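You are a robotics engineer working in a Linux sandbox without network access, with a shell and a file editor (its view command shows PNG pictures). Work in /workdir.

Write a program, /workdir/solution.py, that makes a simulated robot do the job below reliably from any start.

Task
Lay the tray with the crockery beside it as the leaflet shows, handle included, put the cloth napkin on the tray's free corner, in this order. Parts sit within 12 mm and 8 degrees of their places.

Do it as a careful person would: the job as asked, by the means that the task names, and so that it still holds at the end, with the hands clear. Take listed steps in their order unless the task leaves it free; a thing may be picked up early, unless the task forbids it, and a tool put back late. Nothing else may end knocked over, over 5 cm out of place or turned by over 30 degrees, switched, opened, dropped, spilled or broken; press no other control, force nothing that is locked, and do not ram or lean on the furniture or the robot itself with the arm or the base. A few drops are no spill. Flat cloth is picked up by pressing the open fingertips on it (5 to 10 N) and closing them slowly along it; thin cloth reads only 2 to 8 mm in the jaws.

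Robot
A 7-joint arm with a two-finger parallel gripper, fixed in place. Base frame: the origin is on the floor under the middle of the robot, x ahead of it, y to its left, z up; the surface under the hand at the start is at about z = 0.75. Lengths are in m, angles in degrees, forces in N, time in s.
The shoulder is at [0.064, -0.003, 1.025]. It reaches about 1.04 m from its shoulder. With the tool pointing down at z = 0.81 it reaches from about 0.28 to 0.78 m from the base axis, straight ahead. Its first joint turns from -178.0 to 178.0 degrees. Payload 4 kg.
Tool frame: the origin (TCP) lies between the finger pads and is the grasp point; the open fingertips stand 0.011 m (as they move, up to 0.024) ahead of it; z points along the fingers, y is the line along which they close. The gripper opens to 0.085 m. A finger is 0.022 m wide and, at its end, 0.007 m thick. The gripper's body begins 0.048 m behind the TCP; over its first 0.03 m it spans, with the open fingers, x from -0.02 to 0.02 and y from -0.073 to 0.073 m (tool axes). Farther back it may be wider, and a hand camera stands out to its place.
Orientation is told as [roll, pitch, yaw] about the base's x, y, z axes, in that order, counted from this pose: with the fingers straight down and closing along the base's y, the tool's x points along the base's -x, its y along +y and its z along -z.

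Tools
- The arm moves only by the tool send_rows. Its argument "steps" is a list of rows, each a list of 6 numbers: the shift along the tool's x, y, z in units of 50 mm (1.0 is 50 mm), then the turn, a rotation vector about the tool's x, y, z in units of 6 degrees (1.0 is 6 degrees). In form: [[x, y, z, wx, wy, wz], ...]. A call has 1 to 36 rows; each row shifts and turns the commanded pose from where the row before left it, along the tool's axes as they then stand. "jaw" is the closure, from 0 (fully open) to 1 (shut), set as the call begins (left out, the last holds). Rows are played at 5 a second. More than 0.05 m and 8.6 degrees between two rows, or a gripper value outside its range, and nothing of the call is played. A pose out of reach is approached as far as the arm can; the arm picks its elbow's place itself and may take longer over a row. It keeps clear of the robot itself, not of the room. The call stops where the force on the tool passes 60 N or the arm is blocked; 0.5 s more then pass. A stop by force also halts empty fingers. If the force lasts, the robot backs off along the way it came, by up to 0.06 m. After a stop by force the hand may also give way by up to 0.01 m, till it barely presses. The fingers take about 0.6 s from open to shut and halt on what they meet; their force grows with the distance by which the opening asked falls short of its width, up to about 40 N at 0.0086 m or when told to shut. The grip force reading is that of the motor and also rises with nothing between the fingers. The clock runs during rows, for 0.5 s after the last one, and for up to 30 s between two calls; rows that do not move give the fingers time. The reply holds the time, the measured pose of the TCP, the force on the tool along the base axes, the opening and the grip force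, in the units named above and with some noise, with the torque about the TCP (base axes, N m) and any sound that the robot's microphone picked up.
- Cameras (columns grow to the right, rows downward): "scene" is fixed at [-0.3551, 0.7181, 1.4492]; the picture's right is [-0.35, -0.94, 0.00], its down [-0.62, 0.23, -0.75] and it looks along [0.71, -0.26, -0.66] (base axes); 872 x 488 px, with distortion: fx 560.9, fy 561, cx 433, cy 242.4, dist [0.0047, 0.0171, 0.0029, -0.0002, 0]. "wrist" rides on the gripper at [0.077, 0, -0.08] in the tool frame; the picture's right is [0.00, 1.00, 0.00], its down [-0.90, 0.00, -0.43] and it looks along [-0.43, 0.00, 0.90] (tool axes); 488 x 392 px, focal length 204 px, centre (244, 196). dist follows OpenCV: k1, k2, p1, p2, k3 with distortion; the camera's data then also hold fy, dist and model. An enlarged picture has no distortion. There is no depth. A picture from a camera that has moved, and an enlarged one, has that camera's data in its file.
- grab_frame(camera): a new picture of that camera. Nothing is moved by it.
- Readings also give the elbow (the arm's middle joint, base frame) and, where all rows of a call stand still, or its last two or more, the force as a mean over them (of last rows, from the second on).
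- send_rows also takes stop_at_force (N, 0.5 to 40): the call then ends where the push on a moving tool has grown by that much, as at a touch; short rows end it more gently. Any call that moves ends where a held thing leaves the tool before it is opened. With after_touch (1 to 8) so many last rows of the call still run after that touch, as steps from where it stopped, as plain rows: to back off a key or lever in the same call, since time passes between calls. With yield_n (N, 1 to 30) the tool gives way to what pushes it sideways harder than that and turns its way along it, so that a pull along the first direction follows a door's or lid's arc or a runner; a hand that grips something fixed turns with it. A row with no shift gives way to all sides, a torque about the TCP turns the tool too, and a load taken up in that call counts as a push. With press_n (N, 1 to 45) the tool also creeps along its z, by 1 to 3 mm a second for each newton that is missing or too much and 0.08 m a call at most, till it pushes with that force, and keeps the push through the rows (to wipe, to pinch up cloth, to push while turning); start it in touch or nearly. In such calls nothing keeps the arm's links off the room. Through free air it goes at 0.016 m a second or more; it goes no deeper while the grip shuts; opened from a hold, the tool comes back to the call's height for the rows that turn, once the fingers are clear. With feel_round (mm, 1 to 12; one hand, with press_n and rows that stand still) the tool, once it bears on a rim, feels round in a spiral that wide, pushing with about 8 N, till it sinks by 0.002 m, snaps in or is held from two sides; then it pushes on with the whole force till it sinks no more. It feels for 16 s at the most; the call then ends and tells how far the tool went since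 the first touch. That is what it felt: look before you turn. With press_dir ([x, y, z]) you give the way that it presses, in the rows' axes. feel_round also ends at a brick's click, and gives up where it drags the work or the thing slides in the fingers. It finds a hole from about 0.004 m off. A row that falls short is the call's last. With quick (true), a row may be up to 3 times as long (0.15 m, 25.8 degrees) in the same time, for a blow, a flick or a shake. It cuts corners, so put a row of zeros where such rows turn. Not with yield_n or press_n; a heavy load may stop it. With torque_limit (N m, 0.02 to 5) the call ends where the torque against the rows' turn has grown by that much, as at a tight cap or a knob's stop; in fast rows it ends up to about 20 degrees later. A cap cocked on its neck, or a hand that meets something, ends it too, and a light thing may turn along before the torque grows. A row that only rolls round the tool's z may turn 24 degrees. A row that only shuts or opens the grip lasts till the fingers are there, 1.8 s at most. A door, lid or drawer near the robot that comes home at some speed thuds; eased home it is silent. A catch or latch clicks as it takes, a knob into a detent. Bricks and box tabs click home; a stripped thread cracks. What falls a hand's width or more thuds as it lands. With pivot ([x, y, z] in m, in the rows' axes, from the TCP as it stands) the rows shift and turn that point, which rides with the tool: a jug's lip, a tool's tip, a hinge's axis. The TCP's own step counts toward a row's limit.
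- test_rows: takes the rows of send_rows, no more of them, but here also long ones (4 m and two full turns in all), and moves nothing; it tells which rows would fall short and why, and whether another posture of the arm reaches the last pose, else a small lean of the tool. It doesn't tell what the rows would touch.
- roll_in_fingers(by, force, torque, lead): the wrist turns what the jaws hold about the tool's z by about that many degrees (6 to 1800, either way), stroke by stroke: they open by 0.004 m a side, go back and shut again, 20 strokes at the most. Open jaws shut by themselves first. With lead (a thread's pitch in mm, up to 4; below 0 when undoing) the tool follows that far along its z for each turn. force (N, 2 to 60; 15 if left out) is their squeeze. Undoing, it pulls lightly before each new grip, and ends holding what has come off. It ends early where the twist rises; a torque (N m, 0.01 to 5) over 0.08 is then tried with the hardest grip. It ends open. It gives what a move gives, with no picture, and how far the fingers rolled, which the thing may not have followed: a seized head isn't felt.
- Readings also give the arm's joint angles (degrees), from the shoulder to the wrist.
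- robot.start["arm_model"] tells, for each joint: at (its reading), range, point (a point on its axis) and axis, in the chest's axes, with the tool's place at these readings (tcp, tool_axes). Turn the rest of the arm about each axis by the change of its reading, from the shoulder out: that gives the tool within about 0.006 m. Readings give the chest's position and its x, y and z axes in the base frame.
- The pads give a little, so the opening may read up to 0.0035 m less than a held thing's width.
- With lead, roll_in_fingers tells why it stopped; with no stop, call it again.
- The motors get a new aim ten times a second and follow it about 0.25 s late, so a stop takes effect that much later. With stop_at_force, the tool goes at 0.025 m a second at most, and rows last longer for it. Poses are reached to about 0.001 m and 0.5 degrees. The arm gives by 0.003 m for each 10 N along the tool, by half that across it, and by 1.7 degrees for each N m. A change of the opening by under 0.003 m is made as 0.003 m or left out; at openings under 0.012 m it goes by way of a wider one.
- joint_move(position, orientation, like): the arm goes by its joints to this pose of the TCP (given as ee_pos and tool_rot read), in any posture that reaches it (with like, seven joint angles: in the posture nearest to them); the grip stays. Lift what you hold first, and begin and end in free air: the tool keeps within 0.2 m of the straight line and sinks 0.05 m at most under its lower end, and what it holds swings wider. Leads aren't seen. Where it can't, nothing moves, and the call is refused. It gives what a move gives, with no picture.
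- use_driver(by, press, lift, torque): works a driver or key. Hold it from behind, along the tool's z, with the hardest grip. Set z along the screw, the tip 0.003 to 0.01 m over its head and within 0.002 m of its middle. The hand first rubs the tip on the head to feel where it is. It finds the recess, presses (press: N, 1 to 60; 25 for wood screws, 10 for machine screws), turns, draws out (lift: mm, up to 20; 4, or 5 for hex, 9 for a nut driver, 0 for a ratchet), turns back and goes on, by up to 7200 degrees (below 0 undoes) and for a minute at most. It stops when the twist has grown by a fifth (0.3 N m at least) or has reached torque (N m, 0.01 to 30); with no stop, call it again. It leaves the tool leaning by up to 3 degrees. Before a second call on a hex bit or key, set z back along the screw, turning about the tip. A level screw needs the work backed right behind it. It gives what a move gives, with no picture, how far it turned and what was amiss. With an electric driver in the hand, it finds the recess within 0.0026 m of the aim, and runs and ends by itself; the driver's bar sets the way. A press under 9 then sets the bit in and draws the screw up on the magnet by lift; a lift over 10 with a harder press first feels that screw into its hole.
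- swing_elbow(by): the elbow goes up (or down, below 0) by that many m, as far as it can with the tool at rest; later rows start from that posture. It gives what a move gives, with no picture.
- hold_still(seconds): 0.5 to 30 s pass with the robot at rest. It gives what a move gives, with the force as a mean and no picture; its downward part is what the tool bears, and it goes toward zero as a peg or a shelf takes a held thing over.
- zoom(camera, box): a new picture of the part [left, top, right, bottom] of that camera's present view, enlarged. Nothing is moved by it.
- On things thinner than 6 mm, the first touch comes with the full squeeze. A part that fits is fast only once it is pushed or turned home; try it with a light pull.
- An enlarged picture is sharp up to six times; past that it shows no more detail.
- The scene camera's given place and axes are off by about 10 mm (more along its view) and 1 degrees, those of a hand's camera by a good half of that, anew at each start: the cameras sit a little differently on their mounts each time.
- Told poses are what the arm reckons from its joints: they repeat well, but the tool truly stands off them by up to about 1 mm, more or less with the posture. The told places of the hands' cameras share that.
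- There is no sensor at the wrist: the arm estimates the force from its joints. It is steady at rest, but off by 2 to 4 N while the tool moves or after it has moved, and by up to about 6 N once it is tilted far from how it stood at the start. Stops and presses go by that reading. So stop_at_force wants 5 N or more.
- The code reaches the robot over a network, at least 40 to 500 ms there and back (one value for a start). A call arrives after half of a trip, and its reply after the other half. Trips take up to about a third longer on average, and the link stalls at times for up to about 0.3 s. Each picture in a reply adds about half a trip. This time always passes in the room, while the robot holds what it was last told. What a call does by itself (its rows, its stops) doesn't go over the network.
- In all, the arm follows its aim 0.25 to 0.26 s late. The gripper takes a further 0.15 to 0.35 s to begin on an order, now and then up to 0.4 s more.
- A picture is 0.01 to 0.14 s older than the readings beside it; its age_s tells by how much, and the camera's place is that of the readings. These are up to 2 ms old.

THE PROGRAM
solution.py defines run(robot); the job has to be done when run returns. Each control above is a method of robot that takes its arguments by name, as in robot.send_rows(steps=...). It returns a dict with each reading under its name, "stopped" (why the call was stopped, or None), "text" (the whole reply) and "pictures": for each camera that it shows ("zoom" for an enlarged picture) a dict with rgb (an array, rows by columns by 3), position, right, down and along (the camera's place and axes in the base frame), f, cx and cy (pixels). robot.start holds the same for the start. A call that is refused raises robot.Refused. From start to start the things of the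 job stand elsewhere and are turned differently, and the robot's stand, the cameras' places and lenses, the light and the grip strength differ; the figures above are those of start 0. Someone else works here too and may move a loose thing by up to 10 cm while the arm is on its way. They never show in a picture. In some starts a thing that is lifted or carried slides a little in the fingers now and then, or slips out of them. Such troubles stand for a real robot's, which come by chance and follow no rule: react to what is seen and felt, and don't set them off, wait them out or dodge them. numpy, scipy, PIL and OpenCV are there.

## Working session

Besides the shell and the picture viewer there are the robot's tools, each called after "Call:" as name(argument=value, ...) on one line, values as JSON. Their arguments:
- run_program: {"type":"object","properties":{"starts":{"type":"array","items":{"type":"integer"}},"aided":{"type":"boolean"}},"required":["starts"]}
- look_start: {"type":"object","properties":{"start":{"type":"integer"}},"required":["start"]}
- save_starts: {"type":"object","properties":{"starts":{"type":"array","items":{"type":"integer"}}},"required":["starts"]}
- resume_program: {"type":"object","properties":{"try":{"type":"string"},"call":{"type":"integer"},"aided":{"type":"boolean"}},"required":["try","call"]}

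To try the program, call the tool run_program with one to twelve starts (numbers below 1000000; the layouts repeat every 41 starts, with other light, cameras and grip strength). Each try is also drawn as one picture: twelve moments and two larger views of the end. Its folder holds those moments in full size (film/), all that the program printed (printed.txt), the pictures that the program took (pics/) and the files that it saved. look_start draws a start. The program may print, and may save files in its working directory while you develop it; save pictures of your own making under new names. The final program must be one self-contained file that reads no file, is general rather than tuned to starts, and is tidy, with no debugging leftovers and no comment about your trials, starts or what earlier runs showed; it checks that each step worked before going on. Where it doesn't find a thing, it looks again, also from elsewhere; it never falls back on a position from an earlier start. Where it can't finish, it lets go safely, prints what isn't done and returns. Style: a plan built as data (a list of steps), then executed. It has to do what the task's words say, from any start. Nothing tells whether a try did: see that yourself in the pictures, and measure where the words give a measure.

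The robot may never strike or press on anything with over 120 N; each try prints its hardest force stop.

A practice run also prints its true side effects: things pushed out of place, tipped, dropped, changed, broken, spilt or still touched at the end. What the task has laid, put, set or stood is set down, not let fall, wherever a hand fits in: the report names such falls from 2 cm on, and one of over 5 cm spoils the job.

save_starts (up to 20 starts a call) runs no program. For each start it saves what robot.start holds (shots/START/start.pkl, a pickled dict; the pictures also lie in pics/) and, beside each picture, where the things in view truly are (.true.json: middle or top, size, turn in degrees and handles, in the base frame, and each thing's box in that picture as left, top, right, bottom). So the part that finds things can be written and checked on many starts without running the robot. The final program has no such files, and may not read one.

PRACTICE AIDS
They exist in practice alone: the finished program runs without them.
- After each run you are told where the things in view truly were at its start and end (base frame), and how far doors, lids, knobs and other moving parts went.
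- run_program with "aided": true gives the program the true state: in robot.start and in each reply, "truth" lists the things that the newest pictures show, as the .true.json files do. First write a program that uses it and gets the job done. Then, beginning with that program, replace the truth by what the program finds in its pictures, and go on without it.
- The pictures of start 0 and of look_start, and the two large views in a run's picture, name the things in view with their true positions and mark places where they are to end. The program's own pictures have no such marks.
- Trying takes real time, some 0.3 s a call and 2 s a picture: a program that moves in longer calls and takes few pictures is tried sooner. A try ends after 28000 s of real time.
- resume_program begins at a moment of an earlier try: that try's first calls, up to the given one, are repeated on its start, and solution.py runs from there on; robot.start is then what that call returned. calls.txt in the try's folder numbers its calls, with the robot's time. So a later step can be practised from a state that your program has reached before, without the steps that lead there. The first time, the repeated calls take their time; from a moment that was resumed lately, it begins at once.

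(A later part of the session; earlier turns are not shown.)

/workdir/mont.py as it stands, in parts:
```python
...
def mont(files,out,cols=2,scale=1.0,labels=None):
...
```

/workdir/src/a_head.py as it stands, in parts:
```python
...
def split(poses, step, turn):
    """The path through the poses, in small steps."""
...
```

```bash
cd /workdir && ls . src runs && cat src/a_head.py src/b_motion.py
```

```text
.:
fake.py
mont.py
p.sh
pics
runs
shots
solution.py
src
start0
tmp
tr.py
v.py

runs:
004_start0
005_start0
006_start0
007_start0
008_start0
009_start0
010_start0
011_start0
012_start1
012_start2
013_start1
013_start2
013_start3
013_start4
013_start5
013_start6

src:
a_head.py
arm0.py
b_motion.py
c_truth.py
d_job0.py
e1.py
z_dev.py
"""Lay the coffee tray as its leaflet shows, then put the napkin on the free corner.

Lengths are in metres and angles in degrees. The tray's axes are x to the right and
y towards the leaflet, as the robot faces it.
"""
import itertools
from dataclasses import dataclass, field

import cv2
import numpy as np
from scipy.ndimage import map_coordinates
from scipy.optimize import least_squares
from scipy.spatial.transform import Rotation

# ------------------------------------------------------------------ the job as data

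PLAN = [
    ("get_bearings",),
    ("lay", "saucer"),
    ("lay", "cup"),
    ("lay", "creamer"),
    ("lay", "sugar pot"),
    ("check_crockery",),
    ("lay", "napkin"),
    ("check_all",),
]

# The leaflet's view from above: x, y and the way that the handle or spout points.
LEAFLET = {
    "saucer": (-0.0575, 0.0, None),
    "cup": (-0.0575, 0.0, -20.0),
    "creamer": (0.056, 0.069, 180.0),
    "sugar pot": (0.110, 0.069, None),
}
FREE_CORNER = (0.084, -0.035, None)

# Radius and height of each piece of crockery.
SIZES = {
    "saucer": (0.0775, 0.023),
    "cup": (0.052, 0.069),
    "creamer": (0.0215, 0.054),
    "sugar pot": (0.023, 0.056),
}
TABLE = 0.75
TRAY_HALF, TRAY_CORNER, TRAY_RIM, TRAY_FLOOR = np.array([0.153, 0.111]), 0.03, 0.015, 0.004
WELL = 0.007                      # the saucer's well, over its foot
NAPKIN_HALF, NAPKIN_HEIGHT = 0.056, 0.011
LEAFLET_HALF, LEAFLET_HEIGHT, LEAFLET_LEAN = 0.21, 0.265, 27.0


class Unfinished(Exception):
    """A step that could not be done."""


# ------------------------------------------------------------------------ geometry

UP = np.array([0.0, 0.0, 1.0])
FINGERS_DOWN = np.diag([-1.0, 1.0, -1.0])
norm = np.linalg.norm


def heading(angle):
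    angle = np.radians(angle)
    return np.stack([np.cos(angle), np.sin(angle), np.zeros_like(angle)], axis=-1)


def bearing(v):
    return np.degrees(np.arctan2(v[..., 1], v[..., 0]))


def spin(angle):
    c, s, _ = heading(angle)
    return np.array([[c, -s, 0.0], [s, c, 0.0], [0.0, 0.0, 1.0]])


def wrap(angle, period=360.0):
    return (angle + period / 2) % period - period / 2


def apart(a, b):
    """The level distance between two points."""
    return norm((a - b)[..., :2], axis=-1)


def box_distance(points, half, corner=0.0):
    """The signed level distance from a rounded rectangle round the origin."""
    q = np.abs(points[..., :2]) - half + corner
    return norm(np.maximum(q, 0), axis=-1) + np.minimum(q.max(axis=-1), 0) - corner


@dataclass
class Spot:
    """Where a thing stands: the middle of its foot and its turn."""
    p: np.ndarray
    yaw: float = 0.0

    def at(self, points):
        return self.p + np.asarray(points) @ spin(self.yaw).T

    def local(self, points):
        return (points - self.p) @ spin(self.yaw)


@dataclass
class Pose:
    """The tool's place, its yaw (not wrapped) and a level vector for its lean."""
    p: np.ndarray
    yaw: float
    lean: np.ndarray = field(default_factory=lambda: np.zeros(3))

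    def __post_init__(self):
        tilt = cv2.Rodrigues(np.radians([self.lean[1], -self.lean[0], 0.0]))[0]
        self.axes = tilt @ spin(self.yaw) @ FINGERS_DOWN
        self.ahead = self.axes[:, 2]

    @staticmethod
    def read(reading, near_yaw):
        turn = Rotation.from_euler("xyz", reading["tool_rot"], degrees=True)
        axes = turn.as_matrix() @ FINGERS_DOWN
        ahead = axes[:, 2]
        lean = heading(bearing(ahead)) * np.degrees(np.arctan2(norm(ahead[:2]), -ahead[2]))
        p = np.array(reading["ee_pos"], float)
        yaw = -bearing(Pose(p, 0.0, lean).axes.T @ axes[:, 0])
        return Pose(p, near_yaw + wrap(yaw - near_yaw), lean)

    def shifted(self, by):
        return Pose(self.p + by, self.yaw, self.lean)

    def raised_to(self, z):
        return self.shifted(UP * max(z - self.p[2], 0.0))

    def towards(self, other, t):
        return Pose(self.p + (other.p - self.p) * t, self.yaw + (other.yaw - self.yaw) * t,
                    self.lean + (other.lean - self.lean) * t)

    def carried(self, source, target, turn):
        """This pose, after the thing it holds went from source to target and turned."""
        return Pose(target + spin(turn) @ (self.p - source), self.yaw + turn,
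                    spin(turn) @ self.lean)

    def put(self, spheres):
        """Spheres given in the tool's axes, in the base frame."""
        return np.c_[self.p + spheres[:, :3] @ self.axes.T, spheres[:, 3]]


def split(poses, step, turn):
    """The path through the poses, in small steps."""
    path = [poses[0]]
    for a, b in itertools.pairwise(poses):
        angle = abs(b.yaw - a.yaw) + norm(b.lean - a.lean)
        n = int(np.ceil(max(norm(b.p - a.p) / step, angle / turn, 1)))
        path += [a.towards(b, (k + 1) / n) for k in range(n)]
    return path


# ------------------------------------------------------------------------- the arm

FULL_OPEN = 0.085
UPPER_ARM, FOREARM, HAND = 0.421, 0.314, 0.3095
TRAVEL_HEIGHT = TABLE + 0.14


def fingertip(opening):
    """How far the fingertips stand ahead of the TCP; they swing forward as they shut."""
    return np.sqrt(0.0571 ** 2 - (opening / 2 - 0.0049) ** 2) - 0.032


def hand_spheres(opening):
    """Spheres (x, y, z, radius in the tool's axes) that fill fingers, camera and wrist."""
    tip, half, part = fingertip(opening), opening / 2, opening / FULL_OPEN
    finger = [(half + 0.0035 + back / 14, tip - back, 0.0036 + back / 14)
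              for back in (0.003, 0.011, 0.02, 0.03)]
    joint = np.array([half + 0.024, tip - 0.05, 0.008])
    knuckle = np.array([0.055 + 0.009 * part, -0.064 - 0.024 * part, 0.009])
    finger += [(half + 0.012, tip - 0.042, 0.008), (half + 0.008, tip - 0.056, 0.009)]
    finger += [joint + (knuckle - joint) * t for t in np.linspace(0, 1, 5)]
    spheres = [(x, side * y, z, r) for y, z, r in finger for side in (-1, 1)
               for x in (-0.0075, 0.0075)]
    spheres += [(0, 0, -0.08, 0.033), (0, 0, -0.11, 0.04), (0.082, 0, -0.09, 0.024)]
    spheres += [(0.058, y, -0.155, 0.024) for y in (-0.028, 0, 0.028)]
    spheres += [(0, 0, -back, 0.046) for back in (0.15, 0.19, 0.23, 0.27, 0.31)]
    return np.array(spheres)


class Arm:
    """Moves the tool, and tells how well the joints would bear a pose."""

    def __init__(self, robot):
        self.robot = robot
        self.reading = start = robot.start
        self.shoulder = np.array(start["chest position"]) + start["arm_model"]["point"][1]
        self.opening = FULL_OPEN
        outwards = bearing(np.array(start["ee_pos"]) - self.shoulder)
        self.pose = Pose.read(start, start["joint angles"][6] - 180 + outwards)

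    @property
    def width(self):
        return self.reading["gripper_width"]

    def twist(self, pose):
        """The last joint's angle, roughly: 0 with the camera on the far side."""
        return pose.yaw + 180 - bearing(pose.p - self.shoulder)

    def untwisted(self, pose):
        """The same pose, with the yaw that the last joint can give."""
        twist = self.twist(pose)
        return Pose(pose.p, pose.yaw - twist + wrap(twist), pose.lean)

    def strain(self, pose):
        """0 for an easy pose, more near a joint's end, infinite beyond it."""
        wrist = pose.p - HAND * pose.ahead - self.shoulder
        reach, twist = norm(wrist), abs(self.twist(pose))
        if not 0.27 < reach < 0.729 or twist > 168:
            return np.inf
        dip = np.arccos((reach ** 2 + FOREARM ** 2 - UPPER_ARM ** 2) / (2 * reach * FOREARM))
        slope = np.arcsin(wrist[2] / reach) - dip
        forearm = heading(bearing(wrist)) * np.cos(slope) + UP * np.sin(slope)
        bend = np.degrees(np.arccos(np.clip(forearm @ pose.ahead, -1, 1)))
        if bend > 114:
            return np.inf
        excess = [(reach - 0.69) / 0.025, (0.38 - reach) / 0.06, (twist - 110) / 50,
                  (bend - 100) / 10]
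        return float(np.sum(np.maximum(excess, 0) ** 2))

    @staticmethod
    def rows(path):
        rows = []
        for a, b in itertools.pairwise(path):
            turn = Rotation.from_matrix(a.axes.T @ b.axes).as_rotvec(degrees=True)
            rows.append(np.r_[a.axes.T @ (b.p - a.p) / 0.05, turn / 6].tolist())
        return rows

    def can_follow(self, poses):
        rows = self.rows(split([self.pose, *poses], 0.3, 45))
        return len(rows) > 36 or "would fall short" not in self.robot.test_rows(steps=rows)

    def send(self, rows, yaw, opening=None, **options):
        if opening is not None:
            self.opening = opening
            options["jaw"] = float(np.clip(1 - opening / FULL_OPEN, 0, 1))
        self.reading = self.robot.send_rows(steps=rows, **options)
        self.pose = Pose.read(self.reading, yaw)
        return not self.reading["stopped"]

    def go(self, *poses, step=0.04, turn=8.0, **options):
        """Go through the poses; False if the move was stopped on the way."""
        path = split([self.pose, *poses], step, turn)
        for k in range(0, len(path) - 1, 36):
            part = path[k:k + 37]
            before = self.reading["joint angles"][6] - self.pose.yaw
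            arrived = self.send(self.rows(part), part[-1].yaw, **options)
            if not arrived:
                self.pose = Pose.read(self.reading, self.reading["joint angles"][6] - before)
                return False
        return True

    def stay(self, rows=3, **options):
        """Stand still while the fingers move or the tool presses."""
        return self.send([[0.0] * 6] * rows, self.pose.yaw, **options)


# ----------------------------------------------------------------------- clearance

def clearance(spheres, things):
    """The least gap between the spheres and the things."""
    points, gaps = spheres[:, :3], [np.full(len(spheres), 1.0)]

    def prism(level, top):
        return np.hypot(np.maximum(level, 0), np.maximum(top, 0)) \
            + np.minimum(np.maximum(level, top), 0)

    for name, spot in things.items():
        q = spot.local(points)
        x, y, z = q.T
        if name in SIZES:
            radius, height = SIZES[name]
            gaps.append(prism(np.hypot(x, y) - radius, z - height))
        if name == "cup":
            gaps.append(prism(np.hypot(x - 0.066, y) - 0.016, z - 0.065))
        elif name == "tray":
            rim = np.abs(box_distance(q, TRAY_HALF, TRAY_CORNER) + 0.004) - 0.004
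            gaps.append(prism(rim, z - TRAY_RIM))
        elif name == "napkin":
            gaps.append(prism(box_distance(q, NAPKIN_HALF), z - NAPKIN_HEIGHT))
        elif name == "leaflet":
            cos, sin, _ = heading(LEAFLET_LEAN)
            gaps.append(np.max([z * sin - y * cos, np.abs(x) - LEAFLET_HALF,
                                z - LEAFLET_HEIGHT, y - 0.2], axis=0))
    return float(np.min(np.min(gaps, axis=0) - spheres[:, 3]))


def find_route(arm, start, end, spheres, things, margin=0.012):
    """The shortest clear way for the spheres from start to end, as poses, or None."""
    margin = min(margin, *(clearance(pose.put(spheres), things) - 0.002 for pose in (start, end)))
    middle = (start.p + end.p) / 2
    offsets = np.arange(-0.3, 0.301, 0.05)
    vias = [middle + (x, y, 0) for x in offsets for y in offsets]
    vias.sort(key=lambda via: norm(via - start.p) + norm(via - end.p))
    for via in vias:
        there, rest = norm(via - start.p), norm(via - end.p)
        bend = start.towards(end, (there + 1e-6) / (there + rest + 2e-6))
        route = [bend.shifted((via - bend.p) * (1, 1, 0)), end]
        path = split([start, *route], 0.015, 10)[1:]
        if clearance(np.vstack([pose.put(spheres) for pose in path]), things) >= margin \
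                and all(np.isfinite(arm.strain(pose)) for pose in path):
            return route
    return None


# -------------------------------------------------------------------------- grasps

@dataclass
class Grasp:
    pose: Pose
    opening: float        # of the fingers, going in and letting go
    standoff: float       # how far back along the fingers the way in begins
    cost: float = 0.0
    sag: float = 0.0      # how far the lifted thing hangs below its place in the hand

    def entry(self, pose):
        return pose.shifted(-self.standoff * pose.ahead)


def with_tips_at(tips, yaw, lean, opening):
    pose = Pose(tips, yaw, lean)
    return pose.shifted(-fingertip(opening) * pose.ahead)


def saucer_grasps(spot):
    """A leaning pinch on the rim, with one finger slid under it."""
    opening, depth, rim_slope = 0.02, 0.018, 21
    for way, lean, side in itertools.product(range(0, 360, 15), (56, 50, 44), (-90, 90)):
        cos, sin, _ = heading(lean)
        height = (opening / 2 + 0.007) * sin + 0.0015
        tips = spot.p - heading(way) * (0.0765 - depth * sin) + UP * height
        pose = with_tips_at(tips, way + side, heading(way) * lean, opening)
        sag = 0.108 * np.sin(np.radians(90 - lean - rim_slope))
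        yield Grasp(pose, opening, 0.03, (56 - lean) / 6, sag)


def cup_grasps(spot):
    """A pinch on the wall from above, away from the handle."""
    for off, lean, side in itertools.product(range(-135, 136, 15), (0, -10, 10, -18, 18, -26, 26),
                                             (-90, 90)):
        way = spot.yaw + off
        rim = Pose(spot.p - heading(way) * 0.0485 + UP * SIZES["cup"][1], way + side,
                   heading(way) * 8 + heading(way + 90) * lean)
        yield Grasp(rim.shifted(-0.002 * rim.ahead), 0.032, 0.045,
                    (lean / 18) ** 2 + (off / 200) ** 2)


def body_grasps(spot):
    """A grasp round the body of a small pot, which leans best about the closing line."""
    for way, lean, cant in itertools.product(range(0, 360, 15), (0, -10, 10, -18, 18, -26, 26),
                                             (0, -8, 8)):
        tips = spot.p + UP * (0.015 + 0.011 * np.sin(np.radians(abs(lean))))
        pose = Pose(tips + UP * 0.01, way, heading(way) * lean + heading(way + 90) * cant)
        pose = pose.shifted((0.01 - fingertip(0.045)) * pose.ahead)
        yield Grasp(pose, 0.064, 0.06, (lean / 18) ** 2 + (cant / 7) ** 2)


def napkin_grasps(spot):
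    """Both fingertips on the middle of the cloth, square to its edges."""
    for way in (0, 180, 90, -90):
        pose = with_tips_at(spot.p + UP * 0.002, spot.yaw + way, np.zeros(3), 0.045)
        yield Grasp(pose, 0.045, 0.03, 3.0 * (way % 180 != 0), 0.038)


GRASPS = {"saucer": saucer_grasps, "cup": cup_grasps, "creamer": body_grasps,
          "sugar pot": body_grasps, "napkin": napkin_grasps}
# What the jaws read while they hold each thing.
HELD_WIDTH = {"saucer": (0.002, 0.014), "cup": (0.003, 0.014), "creamer": (0.03, 0.05),
              "sugar pot": (0.038, 0.053), "napkin": (0.001, 0.02)}


def held_spheres(name, spot, grasp):
    """The outline of a held thing, as small spheres in the tool's axes."""
    ring = heading(np.arange(0, 360, 15.0))
    radius, height = SIZES.get(name, (0.04, 0.02))
    foot = ring * min(radius, 0.04) - UP * grasp.sag
    points = np.vstack([foot, ring * radius + UP * (height / 2 - grasp.sag / 2),
                        ring * radius + UP * height])
    if name == "cup":
        points = np.vstack([points, [(0.081, y, z) for y in (-0.01, 0.01) for z in (0.03, 0.06)]])
    points = (spot.at(points) - grasp.pose.p) @ grasp.pose.axes
    return np.c_[points, np.zeros(len(points))]


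@dataclass
class Move:
    """One pick and place: the grasp, the way through the air, and the pose that sets down."""
    grasp: Grasp
    route: list
    place: Pose


def plan_move(arm, name, spot, target, turns, things):
    """The easiest way to bring a thing to the target; turns lists (turn, cost) to choose from."""
    others = {other: place for other, place in things.items() if other != name}

    def cost(grasp, pose):
        entry = grasp.entry(pose)
        strain = max(arm.strain(pose), arm.strain(entry.raised_to(TRAVEL_HEIGHT)))
        if np.isinf(strain):
            return strain
        spheres = hand_spheres(grasp.opening)
        gap = clearance(np.vstack([pose.put(spheres), entry.put(spheres)]), others)
        return strain + (max(0.015 - gap, 0) / 0.007) ** 2 + 3000 * max(0.003 - gap, 0) \
            if gap > 0 else np.inf

    options = []
    for grasp in GRASPS[name](spot):
        grasp.pose = arm.untwisted(grasp.pose)
        grasp.cost += cost(grasp, grasp.pose)
        if np.isfinite(grasp.cost):
            options += [(grasp.cost + extra, grasp, turn) for turn, extra in turns]
    options.sort(key=lambda option: option[0])

    ranked = []
    for so_far, grasp, turn in options:
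        if len(ranked) == 25 and so_far >= ranked[-1][0]:
            break
        place = grasp.pose.carried(spot.p, target, turn)
        total = so_far + cost(grasp, place)
        if np.isfinite(total):
            ranked = sorted([*ranked, (total, grasp, place)], key=lambda entry: entry[0])[:25]

    low = 0.038 if name == "cup" else 0.027
    for height in (low, 0.1):
        for _, grasp, place in ranked[::1 if height == low else 3]:
            top = max(TABLE + height, spot.p[2] + 0.012, target[2] + 0.012) + grasp.sag
            lifted = grasp.pose.shifted(UP * (top - spot.p[2]))
            over = place.shifted(UP * (top - target[2]))
            spheres = np.vstack([hand_spheres(HELD_WIDTH[name][1]), held_spheres(name, spot, grasp)])
            route = find_route(arm, lifted, over, spheres, others, 0.008)
            hover = grasp.entry(grasp.pose).raised_to(TRAVEL_HEIGHT)
            if route and arm.can_follow([hover, grasp.pose, lifted, *route, place]):
                return Move(grasp, [lifted, *route], place)
    raise Unfinished(f"no clear way to move the {name}")
```

```bash
cd /workdir && cat src/c_truth.py src/d_job0.py src/z_dev.py v.py p.sh tr.py fake.py
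```

```text
class Eyes:
    def __init__(self, robot, arm):
        self.robot, self.arm = robot, arm
    def truth(self):
        T = {t['name'].split()[-1]: t for t in self.robot.zoom(camera='scene', box=[0, 0, 872, 488])['truth']}
        self.robot.log.pop()
        self.known = {**getattr(self, 'known', {}), **T}
        return true_spots(self.known)
    def wide(self): self.robot.grab_frame(camera='wrist')
    def close(self, name, spot):
        c = self.robot.grab_frame(camera='wrist')['pictures']['wrist']
        d = spot.p + UP * SIZES.get(name, (0, 0))[1] - c['position']; z = d @ c['along']
        u, v = c['cx'] + c['f'] * (d @ c['right']) / z, c['cy'] + c['f'] * (d @ c['down']) / z
        h = c['f'] * {'saucer': 0.1, 'cup': 0.1, 'napkin': 0.1}.get(name, 0.045) / z
        self.robot.zoom(camera='wrist', box=[int(max(u - h, 0)), int(max(v - h, 0)), int(min(u + h, 488)), int(min(v + h, 392))])

# ------------------------------------------------------------------------- the job

CAMERA_IN_TOOL = np.array([0.077, 0.0, -0.08])


class Job:
    def __init__(self, robot):
        self.arm = Arm(robot)
        self.eyes = Eyes(robot, self.arm)
        self.things = {}

    def travel(self, goal, opening):
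        arm = self.arm
        start = arm.pose.raised_to(TRAVEL_HEIGHT)
        end = goal.raised_to(TRAVEL_HEIGHT)
        route = find_route(arm, start, end, hand_spheres(FULL_OPEN), self.things)
        if route is None:
            print('NO ROUTE'); route = [end]
        if start.p[2] > arm.pose.p[2] + 0.005:
            arm.go(start, step=0.03)
        return arm.go(*route, goal, opening=opening)

    def view_pose(self, point, height, twist=0):
        arm = self.arm
        out = bearing(point - arm.shoulder)
        poses = []
        for lean in (8, 14, 20, 26, 32):
            pose = Pose(point + UP * height, out - 180 + twist, heading(out) * lean)
            pose = pose.shifted(-pose.axes @ CAMERA_IN_TOOL)
            poses.append((arm.strain(pose) + (lean / 15) ** 2, lean, pose))
        return min(poses)[2]

    def get_bearings(self):
        self.things = self.eyes.truth()
        tray = self.things['tray']
        for x, y, h, twist in ((0.2, -0.1, 0.3, 90), (0, -0.08, 0.38, 0), (-0.2, -0.1, 0.3, -90)):
            self.robot_tag('survey')
            self.travel(self.view_pose(tray.at((x, y, 0)), h, twist), FULL_OPEN)
            self.eyes.wide()

    def robot_tag(self, tag): self.arm.robot.tag = tag

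    def find(self, name):
        while True:
            spot = self.things[name]
            self.robot_tag('look ' + name)
            self.travel(self.view_pose(spot.p, 0.25), FULL_OPEN)
            self.eyes.close(name, spot)
            self.things = self.eyes.truth()
            if apart(self.things[name].p, spot.p) < 0.03: return self.things[name]

    def goal(self, name):
        tray = self.things['tray']
        x, y, way = LEAFLET.get(name, FREE_CORNER)
        p = tray.at((x, y, TRAY_FLOOR))
        if name == 'cup': p = self.things['saucer'].p + UP * WELL
        return p, None if way is None else tray.yaw + way

    def lay(self, name):
        for attempt in range(5):
            spot = self.find(name)
            target, way = self.goal(name)
            turn = 0 if way is None else wrap(way - spot.yaw)
            print('LAY', name, attempt, 'off %.1f mm %.1f deg' % (apart(spot.p, target) * 1000, turn))
            if apart(spot.p, target) < (0.012 if name == 'napkin' else 0.005) and abs(turn) < 4: return
            if name == 'napkin': turns = [(wrap(self.things['tray'].yaw - spot.yaw, 90), 0)]
            elif way is None: turns = [(t, (t / 90) ** 2) for t in range(-135, 136, 15)]
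            else: turns = [(turn, 0), (turn - np.sign(turn) * 360, 2)] + [(turn * k, 12 - 6 * k) for k in (0.7, 0.5, 0.3, 0) if abs(turn) > 30]
            move = plan_move(self.arm, name, spot, target, turns, self.things)
            print('MOVE', name, 'cost %.1f' % move.grasp.cost, 'lean', move.grasp.pose.lean.round(), '->', move.place.lean.round(), 'turn %.0f' % (move.place.yaw - move.grasp.pose.yaw), 'strain %.1f %.1f' % (self.arm.strain(move.grasp.pose), self.arm.strain(move.place)))
            if self.carry_out(name, move): self.things[name] = Spot(target, spot.yaw + move.place.yaw - move.grasp.pose.yaw)
            else: self.things = self.eyes.truth()
        raise Unfinished(name)

    def carry_out(self, name, move):
        arm, grasp = self.arm, move.grasp
        entry = grasp.entry(grasp.pose)
        self.robot_tag('hover ' + name)
        self.travel(entry.raised_to(TRAVEL_HEIGHT), grasp.opening)
        self.eyes.wide()
        if apart(self.eyes.truth()[name].p, self.things[name].p) > 0.003: return False
        self.robot_tag('entry ' + name)
        arm.go(entry, step=0.02)
        self.eyes.wide()
        if apart(self.eyes.truth()[name].p, self.things[name].p) > 0.003: return False
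        self.robot_tag('in ' + name)
        if name == 'napkin':
            arm.go(grasp.pose.shifted(-UP * 0.004), step=0.005, stop_at_force=5)
            arm.stay(press_n=7)
            for w in (0.03, 0.015, 0): arm.stay(2, opening=w, press_n=7)
        else:
            arm.go(grasp.pose, step=0.005, stop_at_force=10)
            arm.stay(4, opening=0)
        self.robot_tag('lift ' + name)
        ok = arm.go(move.route[0], step=0.01)
        self.eyes.wide()
        self.robot_tag('carry ' + name)
        ok = ok and arm.go(*move.route[1:], step=0.025, turn=6)
        self.eyes.wide()
        lo, hi = HELD_WIDTH[name]
        self.robot_tag('down ' + name)
        if ok and lo < arm.width < hi:
            if name == 'saucer': arm.go(move.place.shifted(UP * 0.002), step=0.005, stop_at_force=20)
            else: arm.go(move.place.shifted(-UP * 0.003), step=0.004, stop_at_force=7)
            self.eyes.wide()
            if name == 'napkin':
                for w in (0.015, 0.03, 0.05): arm.stay(3, opening=w, press_n=4)
            else: arm.stay(4, opening=grasp.opening)
            arm.go(grasp.entry(arm.pose), step=0.01)
            return True
        print('LOST', name)
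        arm.go(arm.pose.raised_to(TRAVEL_HEIGHT), step=0.02)
        return False

    def check_crockery(self):
        self.robot_tag('check')
        self.travel(self.view_pose(self.things['tray'].at((0, -0.04, 0)), 0.33), FULL_OPEN)
        self.eyes.wide()
    check_all = check_crockery


def run(robot):
    job = Job(robot)
    for k, (step, *args) in enumerate(PLAN):
        try:
            getattr(job, step)(*args)
        except Unfinished as trouble:
            print('UNFINISHED', trouble); return


# ---- development harness
import pickle, time, traceback
NAMES = {'saucer': 'saucer', 'cup': 'cup', 'creamer': 'creamer', 'pot': 'sugar pot', 'napkin': 'napkin', 'tray': 'tray', 'leaflet': 'leaflet', 'corner': 'corner'}
def true_spots(T):
    out = {}
    for k, t in T.items():
        if k not in NAMES: continue
        n = NAMES[k]; p = np.array(t.get('centre', t.get('top')), float); yaw = t.get('yaw', 0.0)
        if n in SIZES: p[2] -= SIZES[n][1] / 2; p[2] = max(p[2], TABLE) if t['tilt'] < 3 else p[2]
        if n == 'cup': p -= heading(yaw) * 0.0145
        if n == 'creamer': yaw += 180
        if n == 'napkin':
            c = np.array(t['corners'], np.float32)[:, :2].copy(); (x, y), _, a = cv2.minAreaRect(c)
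            ty = T['corner']['yaw']; yaw = ty + wrap(a - ty, 90); p[2] = TABLE if p[2] < 0.755 else 0.754
        if n == 'tray': p[2] = TABLE
        if n == 'leaflet': p[2] = TABLE; p -= heading(yaw + 90) * 0.0965
        out[n] = Spot(p, yaw)
    c = out.pop('corner', None)
    if c is not None and 'tray' not in out:
        out['tray'] = Spot(c.at((-0.082, 0.0345, -0.004)), c.yaw)
    if 'leaflet' not in out and 'tray' in out: out['leaflet'] = Spot(out['tray'].at((0, 0.13, 0)), out['tray'].yaw)
    return out
class Proxy:
    def __init__(s, robot):
        s.robot = robot; s.start = robot.start; s.Refused = robot.Refused; s.tag = 'start'; s.log = []; s.last = robot.start; s.T = {}; s.n = 0
        s.note(robot.start, 'start')
    def note(s, r, kind, kw=None):
        for t in r.get('truth') or []:
            k = t['name'].split()[-1]; o = s.T.get(k); c = t.get('centre', t.get('top'))
            if o is not None and (norm(np.subtract(c, o.get('centre', o.get('top')))) > 0.0025 or abs(wrap(t.get('yaw', 0) - o.get('yaw', 0))) > 2 or abs(t.get('tilt', 0) - o.get('tilt', 0)) > 2):
                print('     true', k, o.get('centre', o.get('top')), '->', c, 'yaw', o.get('yaw'), '->', t.get('yaw'), 'tilt', t.get('tilt'), '@', s.tag)
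            s.T[k] = t
        for cam, p in (r.get('pictures') or {}).items():
            p = dict(p); rgb = p.pop('rgb')
            s.log.append(dict(p, png=cv2.imencode('.png', rgb)[1], cam=(kw or {}).get('camera', cam), zoom=cam == 'zoom', tag=s.tag, call=s.n, truth=dict(s.T), reading={k: s.last[k] for k in ('ee_pos', 'tool_rot', 'gripper_width')}))
    def __getattr__(s, name):
        def call(**kw):
            r = getattr(s.robot, name)(**kw); s.n += 1
            if 'ee_pos' in r and name not in ('grab_frame', 'zoom'):
                s.last = r
                extra = [k + ':' + str(v) for k, v in r.items() if k not in ('stopped', 'text', 'time', 'ee_pos', 'tool_rot', 'force', 'ft_torque', 'gripper_width', 'grip_force', 'joint angles', 'elbow', "joints allow a turn about the tool's z of", 'chest position', 'chest axes', 'truth', 'pictures')]
                print(s.n, s.tag, 't=%.0f' % r['time'], 'n=%d' % len(kw.get('steps', [])), r['ee_pos'], 'F', r['force'], 'w', r['gripper_width'], 'g', r['grip_force'], 'q', [int(q) for q in r['joint angles']], ('STOP ' + r['stopped'][:90]) if r['stopped'] else '', ('EXTRA ' + str(extra)[:250]) if extra else '')
            if name == 'test_rows' and 'would fall short' in r: print('   TEST', r['text'][:150])
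            s.note(r, name, kw)
            return r
        return call
_run = run
def run(robot):
    proxy = Proxy(robot); t = time.time()
    try: _run(proxy)
    finally:
        pickle.dump(proxy.log, open('log.pkl', 'wb')); print('real %.0f s' % (time.time() - t)); print(' ' * 1500)
import sys,pickle,glob,cv2,numpy as np
from mont import mont
def rundir(n):
    if n=='-': return sorted(glob.glob('/workdir/runs/*'),key=lambda s:int(s.split('/')[-1].split('_')[0]))[-1]
    return glob.glob('/workdir/runs/%03d_*'%int(n))[0]
def load(n):
    L=pickle.load(open(rundir(n)+'/log.pkl','rb'))
    for p in L: p['rgb']=cv2.imdecode(p.pop('png'),1)
    return L
if __name__=='__main__':
    L=load(sys.argv[1])
    idx=eval(sys.argv[4]) if len(sys.argv)>4 else range(2,len(L))
    mont([L[i]['rgb'][...,::-1] for i in idx],'tmp/a.png',cols=int(sys.argv[2]),scale=float(sys.argv[3]),labels=[f"{i} {L[i]['tag']}" for i in idx])
    print(len(L))
#!/bin/bash
for n in "$@"; do for d in /workdir/runs/$(printf %03d ${n%%_*})_start${S:-*}; do echo "== $d"; grep -E "${G:-.}" $d/printed.txt | grep -v '^ *$' | cut -c1-${W:-260}; done; done
import json,pickle,numpy as np
def truth(i):
    t={}
    for c in ('wrist','scene'):
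        for x in json.load(open(f'shots/{i}/pics/000_{c}.true.json'))['things']: t[x['name']]=x
    return t
import sys,pickle,time,numpy as np
import solution as S
from tr import truth
class Fake:
    Refused=Exception
    def __init__(s,i):
        s.start=pickle.load(open(f'shots/{i}/start.pkl','rb'))
        s.things=S.true_spots({k.split()[-1]:v for k,v in truth(i).items()})
        s.p=np.array(s.start['ee_pos']); s.R=S.Pose.read(s.start,0).axes; s.w=0.085; s.held=None
    def send_rows(s,steps,jaw=None,**kw):
        if jaw is not None:
            if jaw==1 and s.held is None:
                n=s.tag.split(' ',1)[1]; t=s.things[n]; s.held=(n,s.R.T@(t.p-s.p),s.R.T@S.heading(t.yaw)); s.w=np.mean(S.HELD_WIDTH[n])
            elif jaw<1:
                if s.held: s.things[s.held[0]].p[2]=0.761 if s.held[0]=='cup' else 0.754
                s.held=None; s.w=0.085*(1-jaw)
        for r in steps:
            assert np.linalg.norm(r[:3])<=1 and np.linalg.norm(r[3:])*6<=8.6,r
            s.p=s.p+s.R@np.array(r[:3])*0.05; s.R=s.R@S.Rotation.from_rotvec(np.array(r[3:])*6,degrees=True).as_matrix()
        if s.held:
            n,o,h=s.held; s.things[n]=S.Spot(s.p+s.R@o,float(S.bearing(s.R@h)))
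        return {'stopped':None,'ee_pos':s.p.copy(),'tool_rot':S.Rotation.from_matrix(s.R@S.FINGERS_DOWN).as_euler('xyz',degrees=True),'gripper_width':s.w,'joint angles':[0]*7}
    def test_rows(s,steps): return {}
S.Eyes.truth=lambda s:dict(s.robot.things); S.Eyes.wide=lambda s:None; S.Eyes.close=lambda s,a,b:None
S.PLAN=S.PLAN[:5]+[('lay','napkin')]
for i in eval(sys.argv[1]):
    print('==',i); t=time.time(); S._run(Fake(i)); print('time %.1f'%(time.time()-t))
```

```bash
cd /workdir && cat > v.py <<'EOF'
import sys,pickle,glob,cv2,numpy as np
from mont import mont
def rundir(n):
    n=str(n)
    if ':' in n:
        a,b=n.split(':'); return glob.glob('/workdir/runs/%03d_start%s'%(int(a),b))[0]
    return glob.glob('/workdir/runs/%03d_*'%int(n))[0]
def load(n):
    L=pickle.load(open(rundir(n)+'/log.pkl','rb'))
    for p in L: p['rgb']=cv2.imdecode(p.pop('png'),1)
    return L
if __name__=='__main__':
    L=load(sys.argv[1])
    idx=eval(sys.argv[4]) if len(sys.argv)>4 else range(2,len(L))
    mont([L[i]['rgb'][...,::-1] for i in idx],'tmp/a.png',cols=int(sys.argv[2]),scale=float(sys.argv[3]),labels=[f"{i} {L[i]['tag']}" for i in idx])
    print(len(L))
EOF
cat mont.py; python3 v.py 13:1 5 0.8 "range(1,21)"; python3 -c "
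from v import load
L=load('13:1')
print([(i,p['tag'],p['cam'],p['zoom']) for i,p in enumerate(L)])
print({k:v for k,v in L[0].items() if k not in('rgb','truth')})
print({k:v for k,v in L[6].items() if k not in('rgb','truth')})
"; nproc; python3 -c "import cv2,scipy,numpy,sys;print(cv2.__version__,scipy.__version__,numpy.__version__,sys.version)"
```

```text
import sys,cv2,numpy as np
def mont(files,out,cols=2,scale=1.0,labels=None):
    ims=[cv2.imread(f) if isinstance(f,str) else f for f in files]
    h=max(i.shape[0] for i in ims); w=max(i.shape[1] for i in ims)
    rows=(len(ims)+cols-1)//cols
    M=np.zeros((rows*h,cols*w,3),np.uint8)
    for k,i in enumerate(ims):
        i=i.copy()
        if labels: cv2.putText(i,str(labels[k]),(5,20),0,0.7,(0,0,255),2)
        M[k//cols*h:k//cols*h+i.shape[0],k%cols*w:k%cols*w+i.shape[1]]=i
    if scale!=1: M=cv2.resize(M,None,fx=scale,fy=scale,interpolation=cv2.INTER_AREA)
    cv2.imwrite(out,M)
55
[(0, 'start', 'scene', False), (1, 'start', 'wrist', False), (2, 'survey', 'wrist', False), (3, 'survey', 'wrist', False), (4, 'survey', 'wrist', False), (5, 'look saucer', 'wrist', False), (6, 'look saucer', 'wrist', True), (7, 'hover saucer', 'wrist', False), (8, 'entry saucer', 'wrist', False), (9, 'lift saucer', 'wrist', False), (10, 'carry saucer', 'wrist', False), (11, 'down saucer', 'wrist', False), (12, 'look saucer', 'wrist', False), (13, 'look saucer', 'wrist', True), (14, 'look cup', 'wrist', False), (15, 'look cup', 'wrist', True), (16, 'hover cup', 'wrist', False), (17, 'entry cup', 'wrist', False), (18, 'lift cup', 'wrist', False), (19, 'carry cup', 'wrist', False), (20, 'down cup', 'wrist', False), (21, 'look cup', 'wrist', False), (22, 'look cup', 'wrist', True), (23, 'hover cup', 'wrist', False), (24, 'entry cup', 'wrist',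 False), (25, 'lift cup', 'wrist', False), (26, 'carry cup', 'wrist', False), (27, 'down cup', 'wrist', False), (28, 'look cup', 'wrist', False), (29, 'look cup', 'wrist', True), (30, 'look creamer', 'wrist', False), (31, 'look creamer', 'wrist', True), (32, 'hover creamer', 'wrist', False), (33, 'entry creamer', 'wrist', False), (34, 'look creamer', 'wrist', False), (35, 'look creamer', 'wrist', True), (36, 'hover creamer', 'wrist', False), (37, 'entry creamer', 'wrist', False), (38, 'lift creamer', 'wrist', False), (39, 'carry creamer', 'wrist', False), (40, 'down creamer', 'wrist', False), (41, 'look creamer', 'wrist', False), (42, 'look creamer', 'wrist', True), (43, 'look sugar pot', 'wrist', False), (44, 'look sugar pot', 'wrist', True), (45, 'hover sugar pot', 'wrist', False), (46, 'entry sugar pot', 'wrist', False), (47, 'lift sugar pot', 'wrist', False), (48, 'carry sugar pot', 'wrist', False), (49, 'down sugar pot', 'wrist', False), (50, 'look sugar pot', 'wrist', False), (51, 'look sugar pot', 'wrist', True), (52, 'check', 'wrist', False), (53, 'look napkin', 'wrist', False), (54, 'look napkin', 'wrist', True)]
{'position': array([-0.9161,  0.7353,  2.0181]), 'right': array([-0.2444, -0.9697,  0.    ]), 'down': array([-0.6445,  0.1624, -0.7472]), 'along': array([ 0.7245, -0.1826, -0.6646]), 'f': 651.1, 'cx': 433.0, 'cy': 242.4, 'fy': 651.3, 'dist': array([ 0.0047,  0.0171,  0.0029, -0.0002,  0.    ]), 'model': 'radial', 'age_s': 0.085, 'cam': 'scene', 'zoom': False, 'tag': 'start', 'call': 0, 'reading': {'ee_pos': [0.384, 0.2529, 1.004], 'tool_rot': [0.1, 0.0, 0.1], 'gripper_width': 0.085}}
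{'position': array([0.6372, 0.4012, 0.9965]), 'right': array([ 5.787e-01, -8.155e-01, -6.000e-04]), 'down': array([-0.7775, -0.5521,  0.301 ]), 'along': array([-0.2458, -0.1738, -0.9536]), 'f': 419.3, 'cx': 245.0, 'cy': 328.4, 'age_s': 0.104, 'cam': 'wrist', 'zoom': True, 'tag': 'look saucer', 'call': 10, 'reading': {'ee_pos': [0.5845, 0.364, 0.9089], 'tool_rot': [0.0, 8.0, -144.8], 'gripper_width': 0.085}}
2
4.12.0 1.16.1 2.3.5 3.13.15 (main, Aug  5 2026, 12:25:43) [GCC 15.3.0]
```

View /workdir/tmp/a.png

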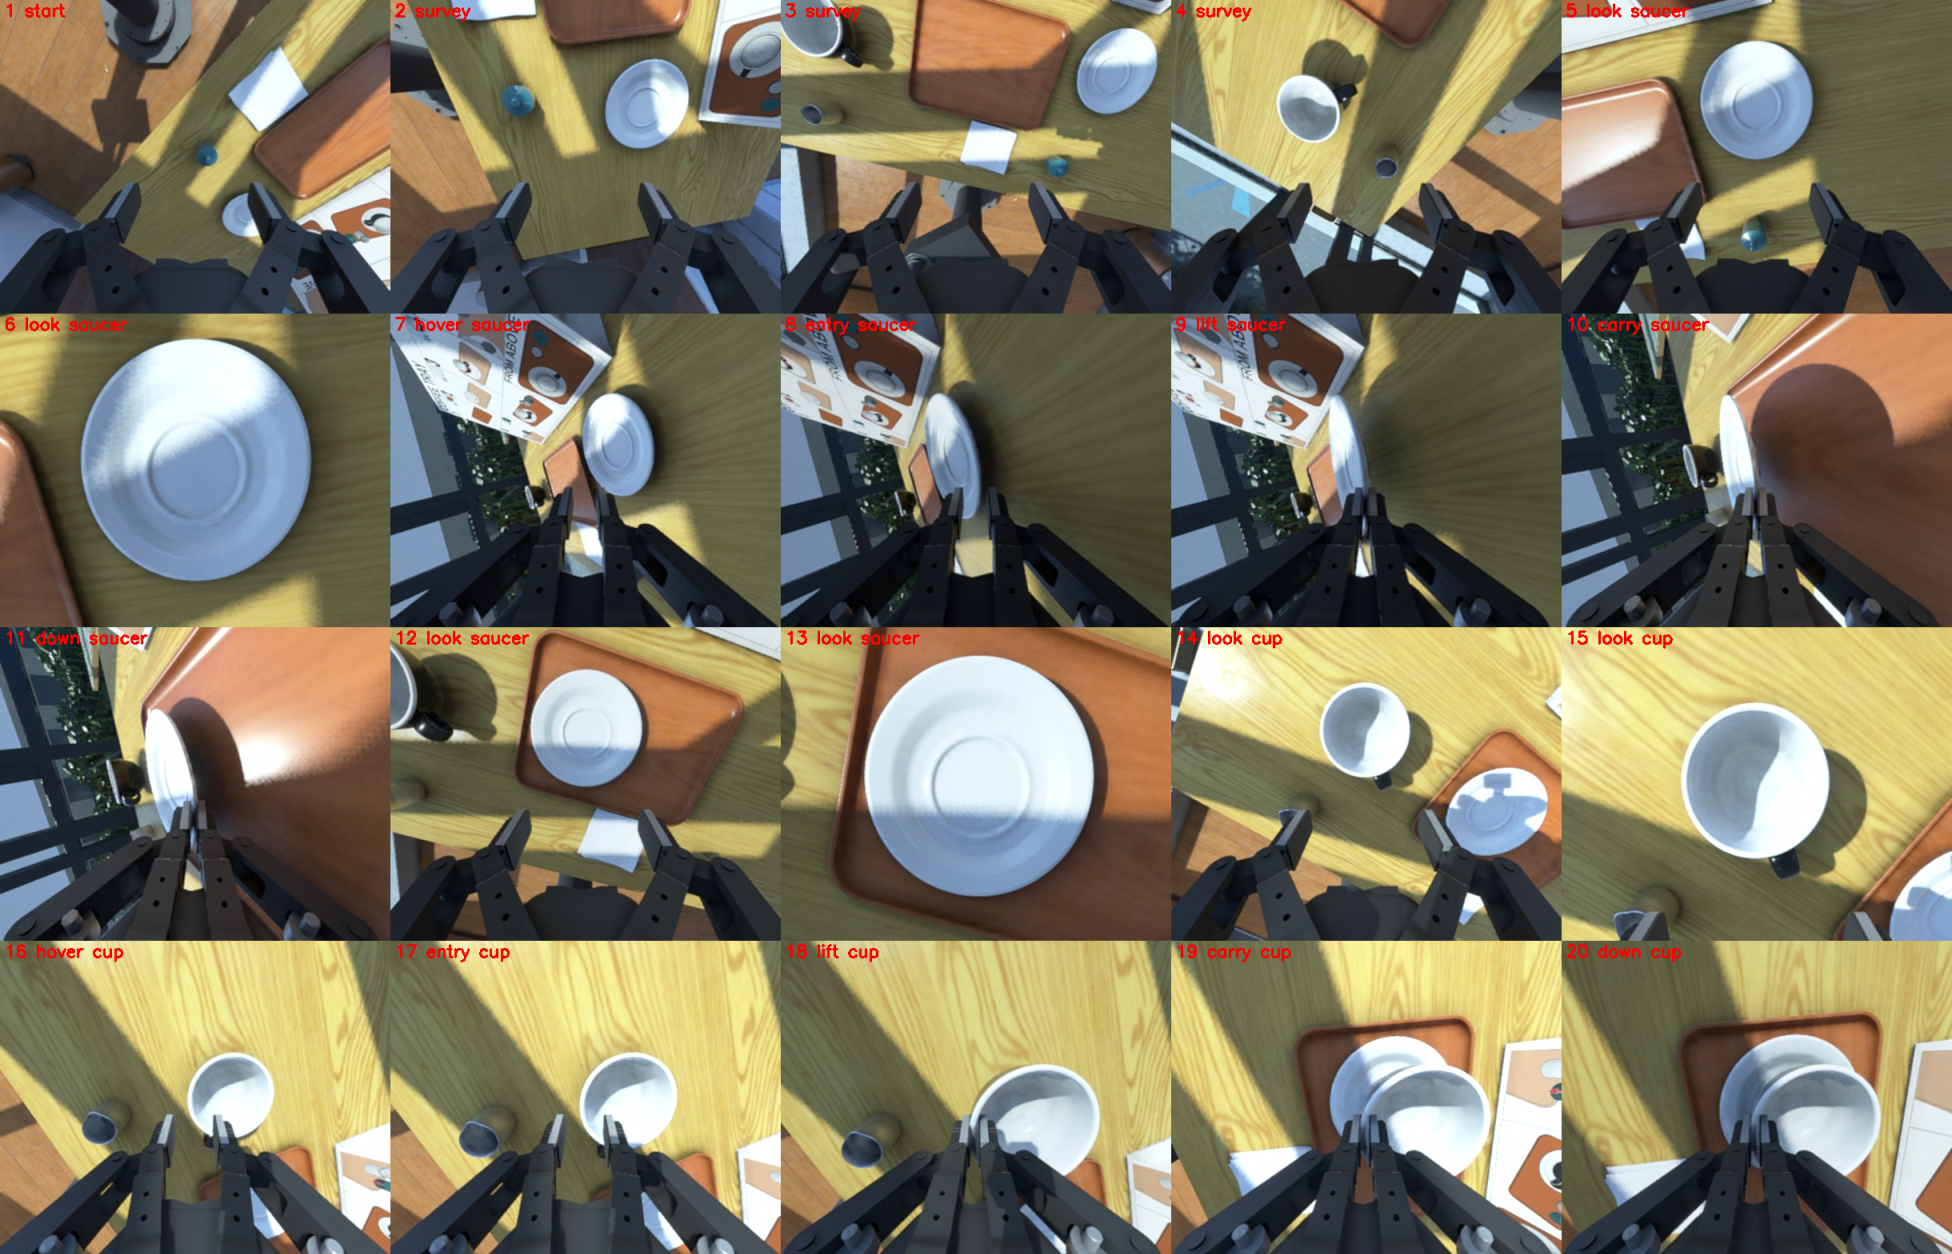

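```bash
cd /workdir && python3 v.py 13:1 5 0.8 "list(range(28,38))+list(range(41,47))+list(range(51,55))" && cp tmp/a.png tmp/b.png && python3 -c "
from mont import mont
mont([f'shots/{i}/pics/000_scene.png' for i in range(20)],'tmp/a.png',cols=4,scale=0.56,labels=list(range(20)))"
```

```text
55
```

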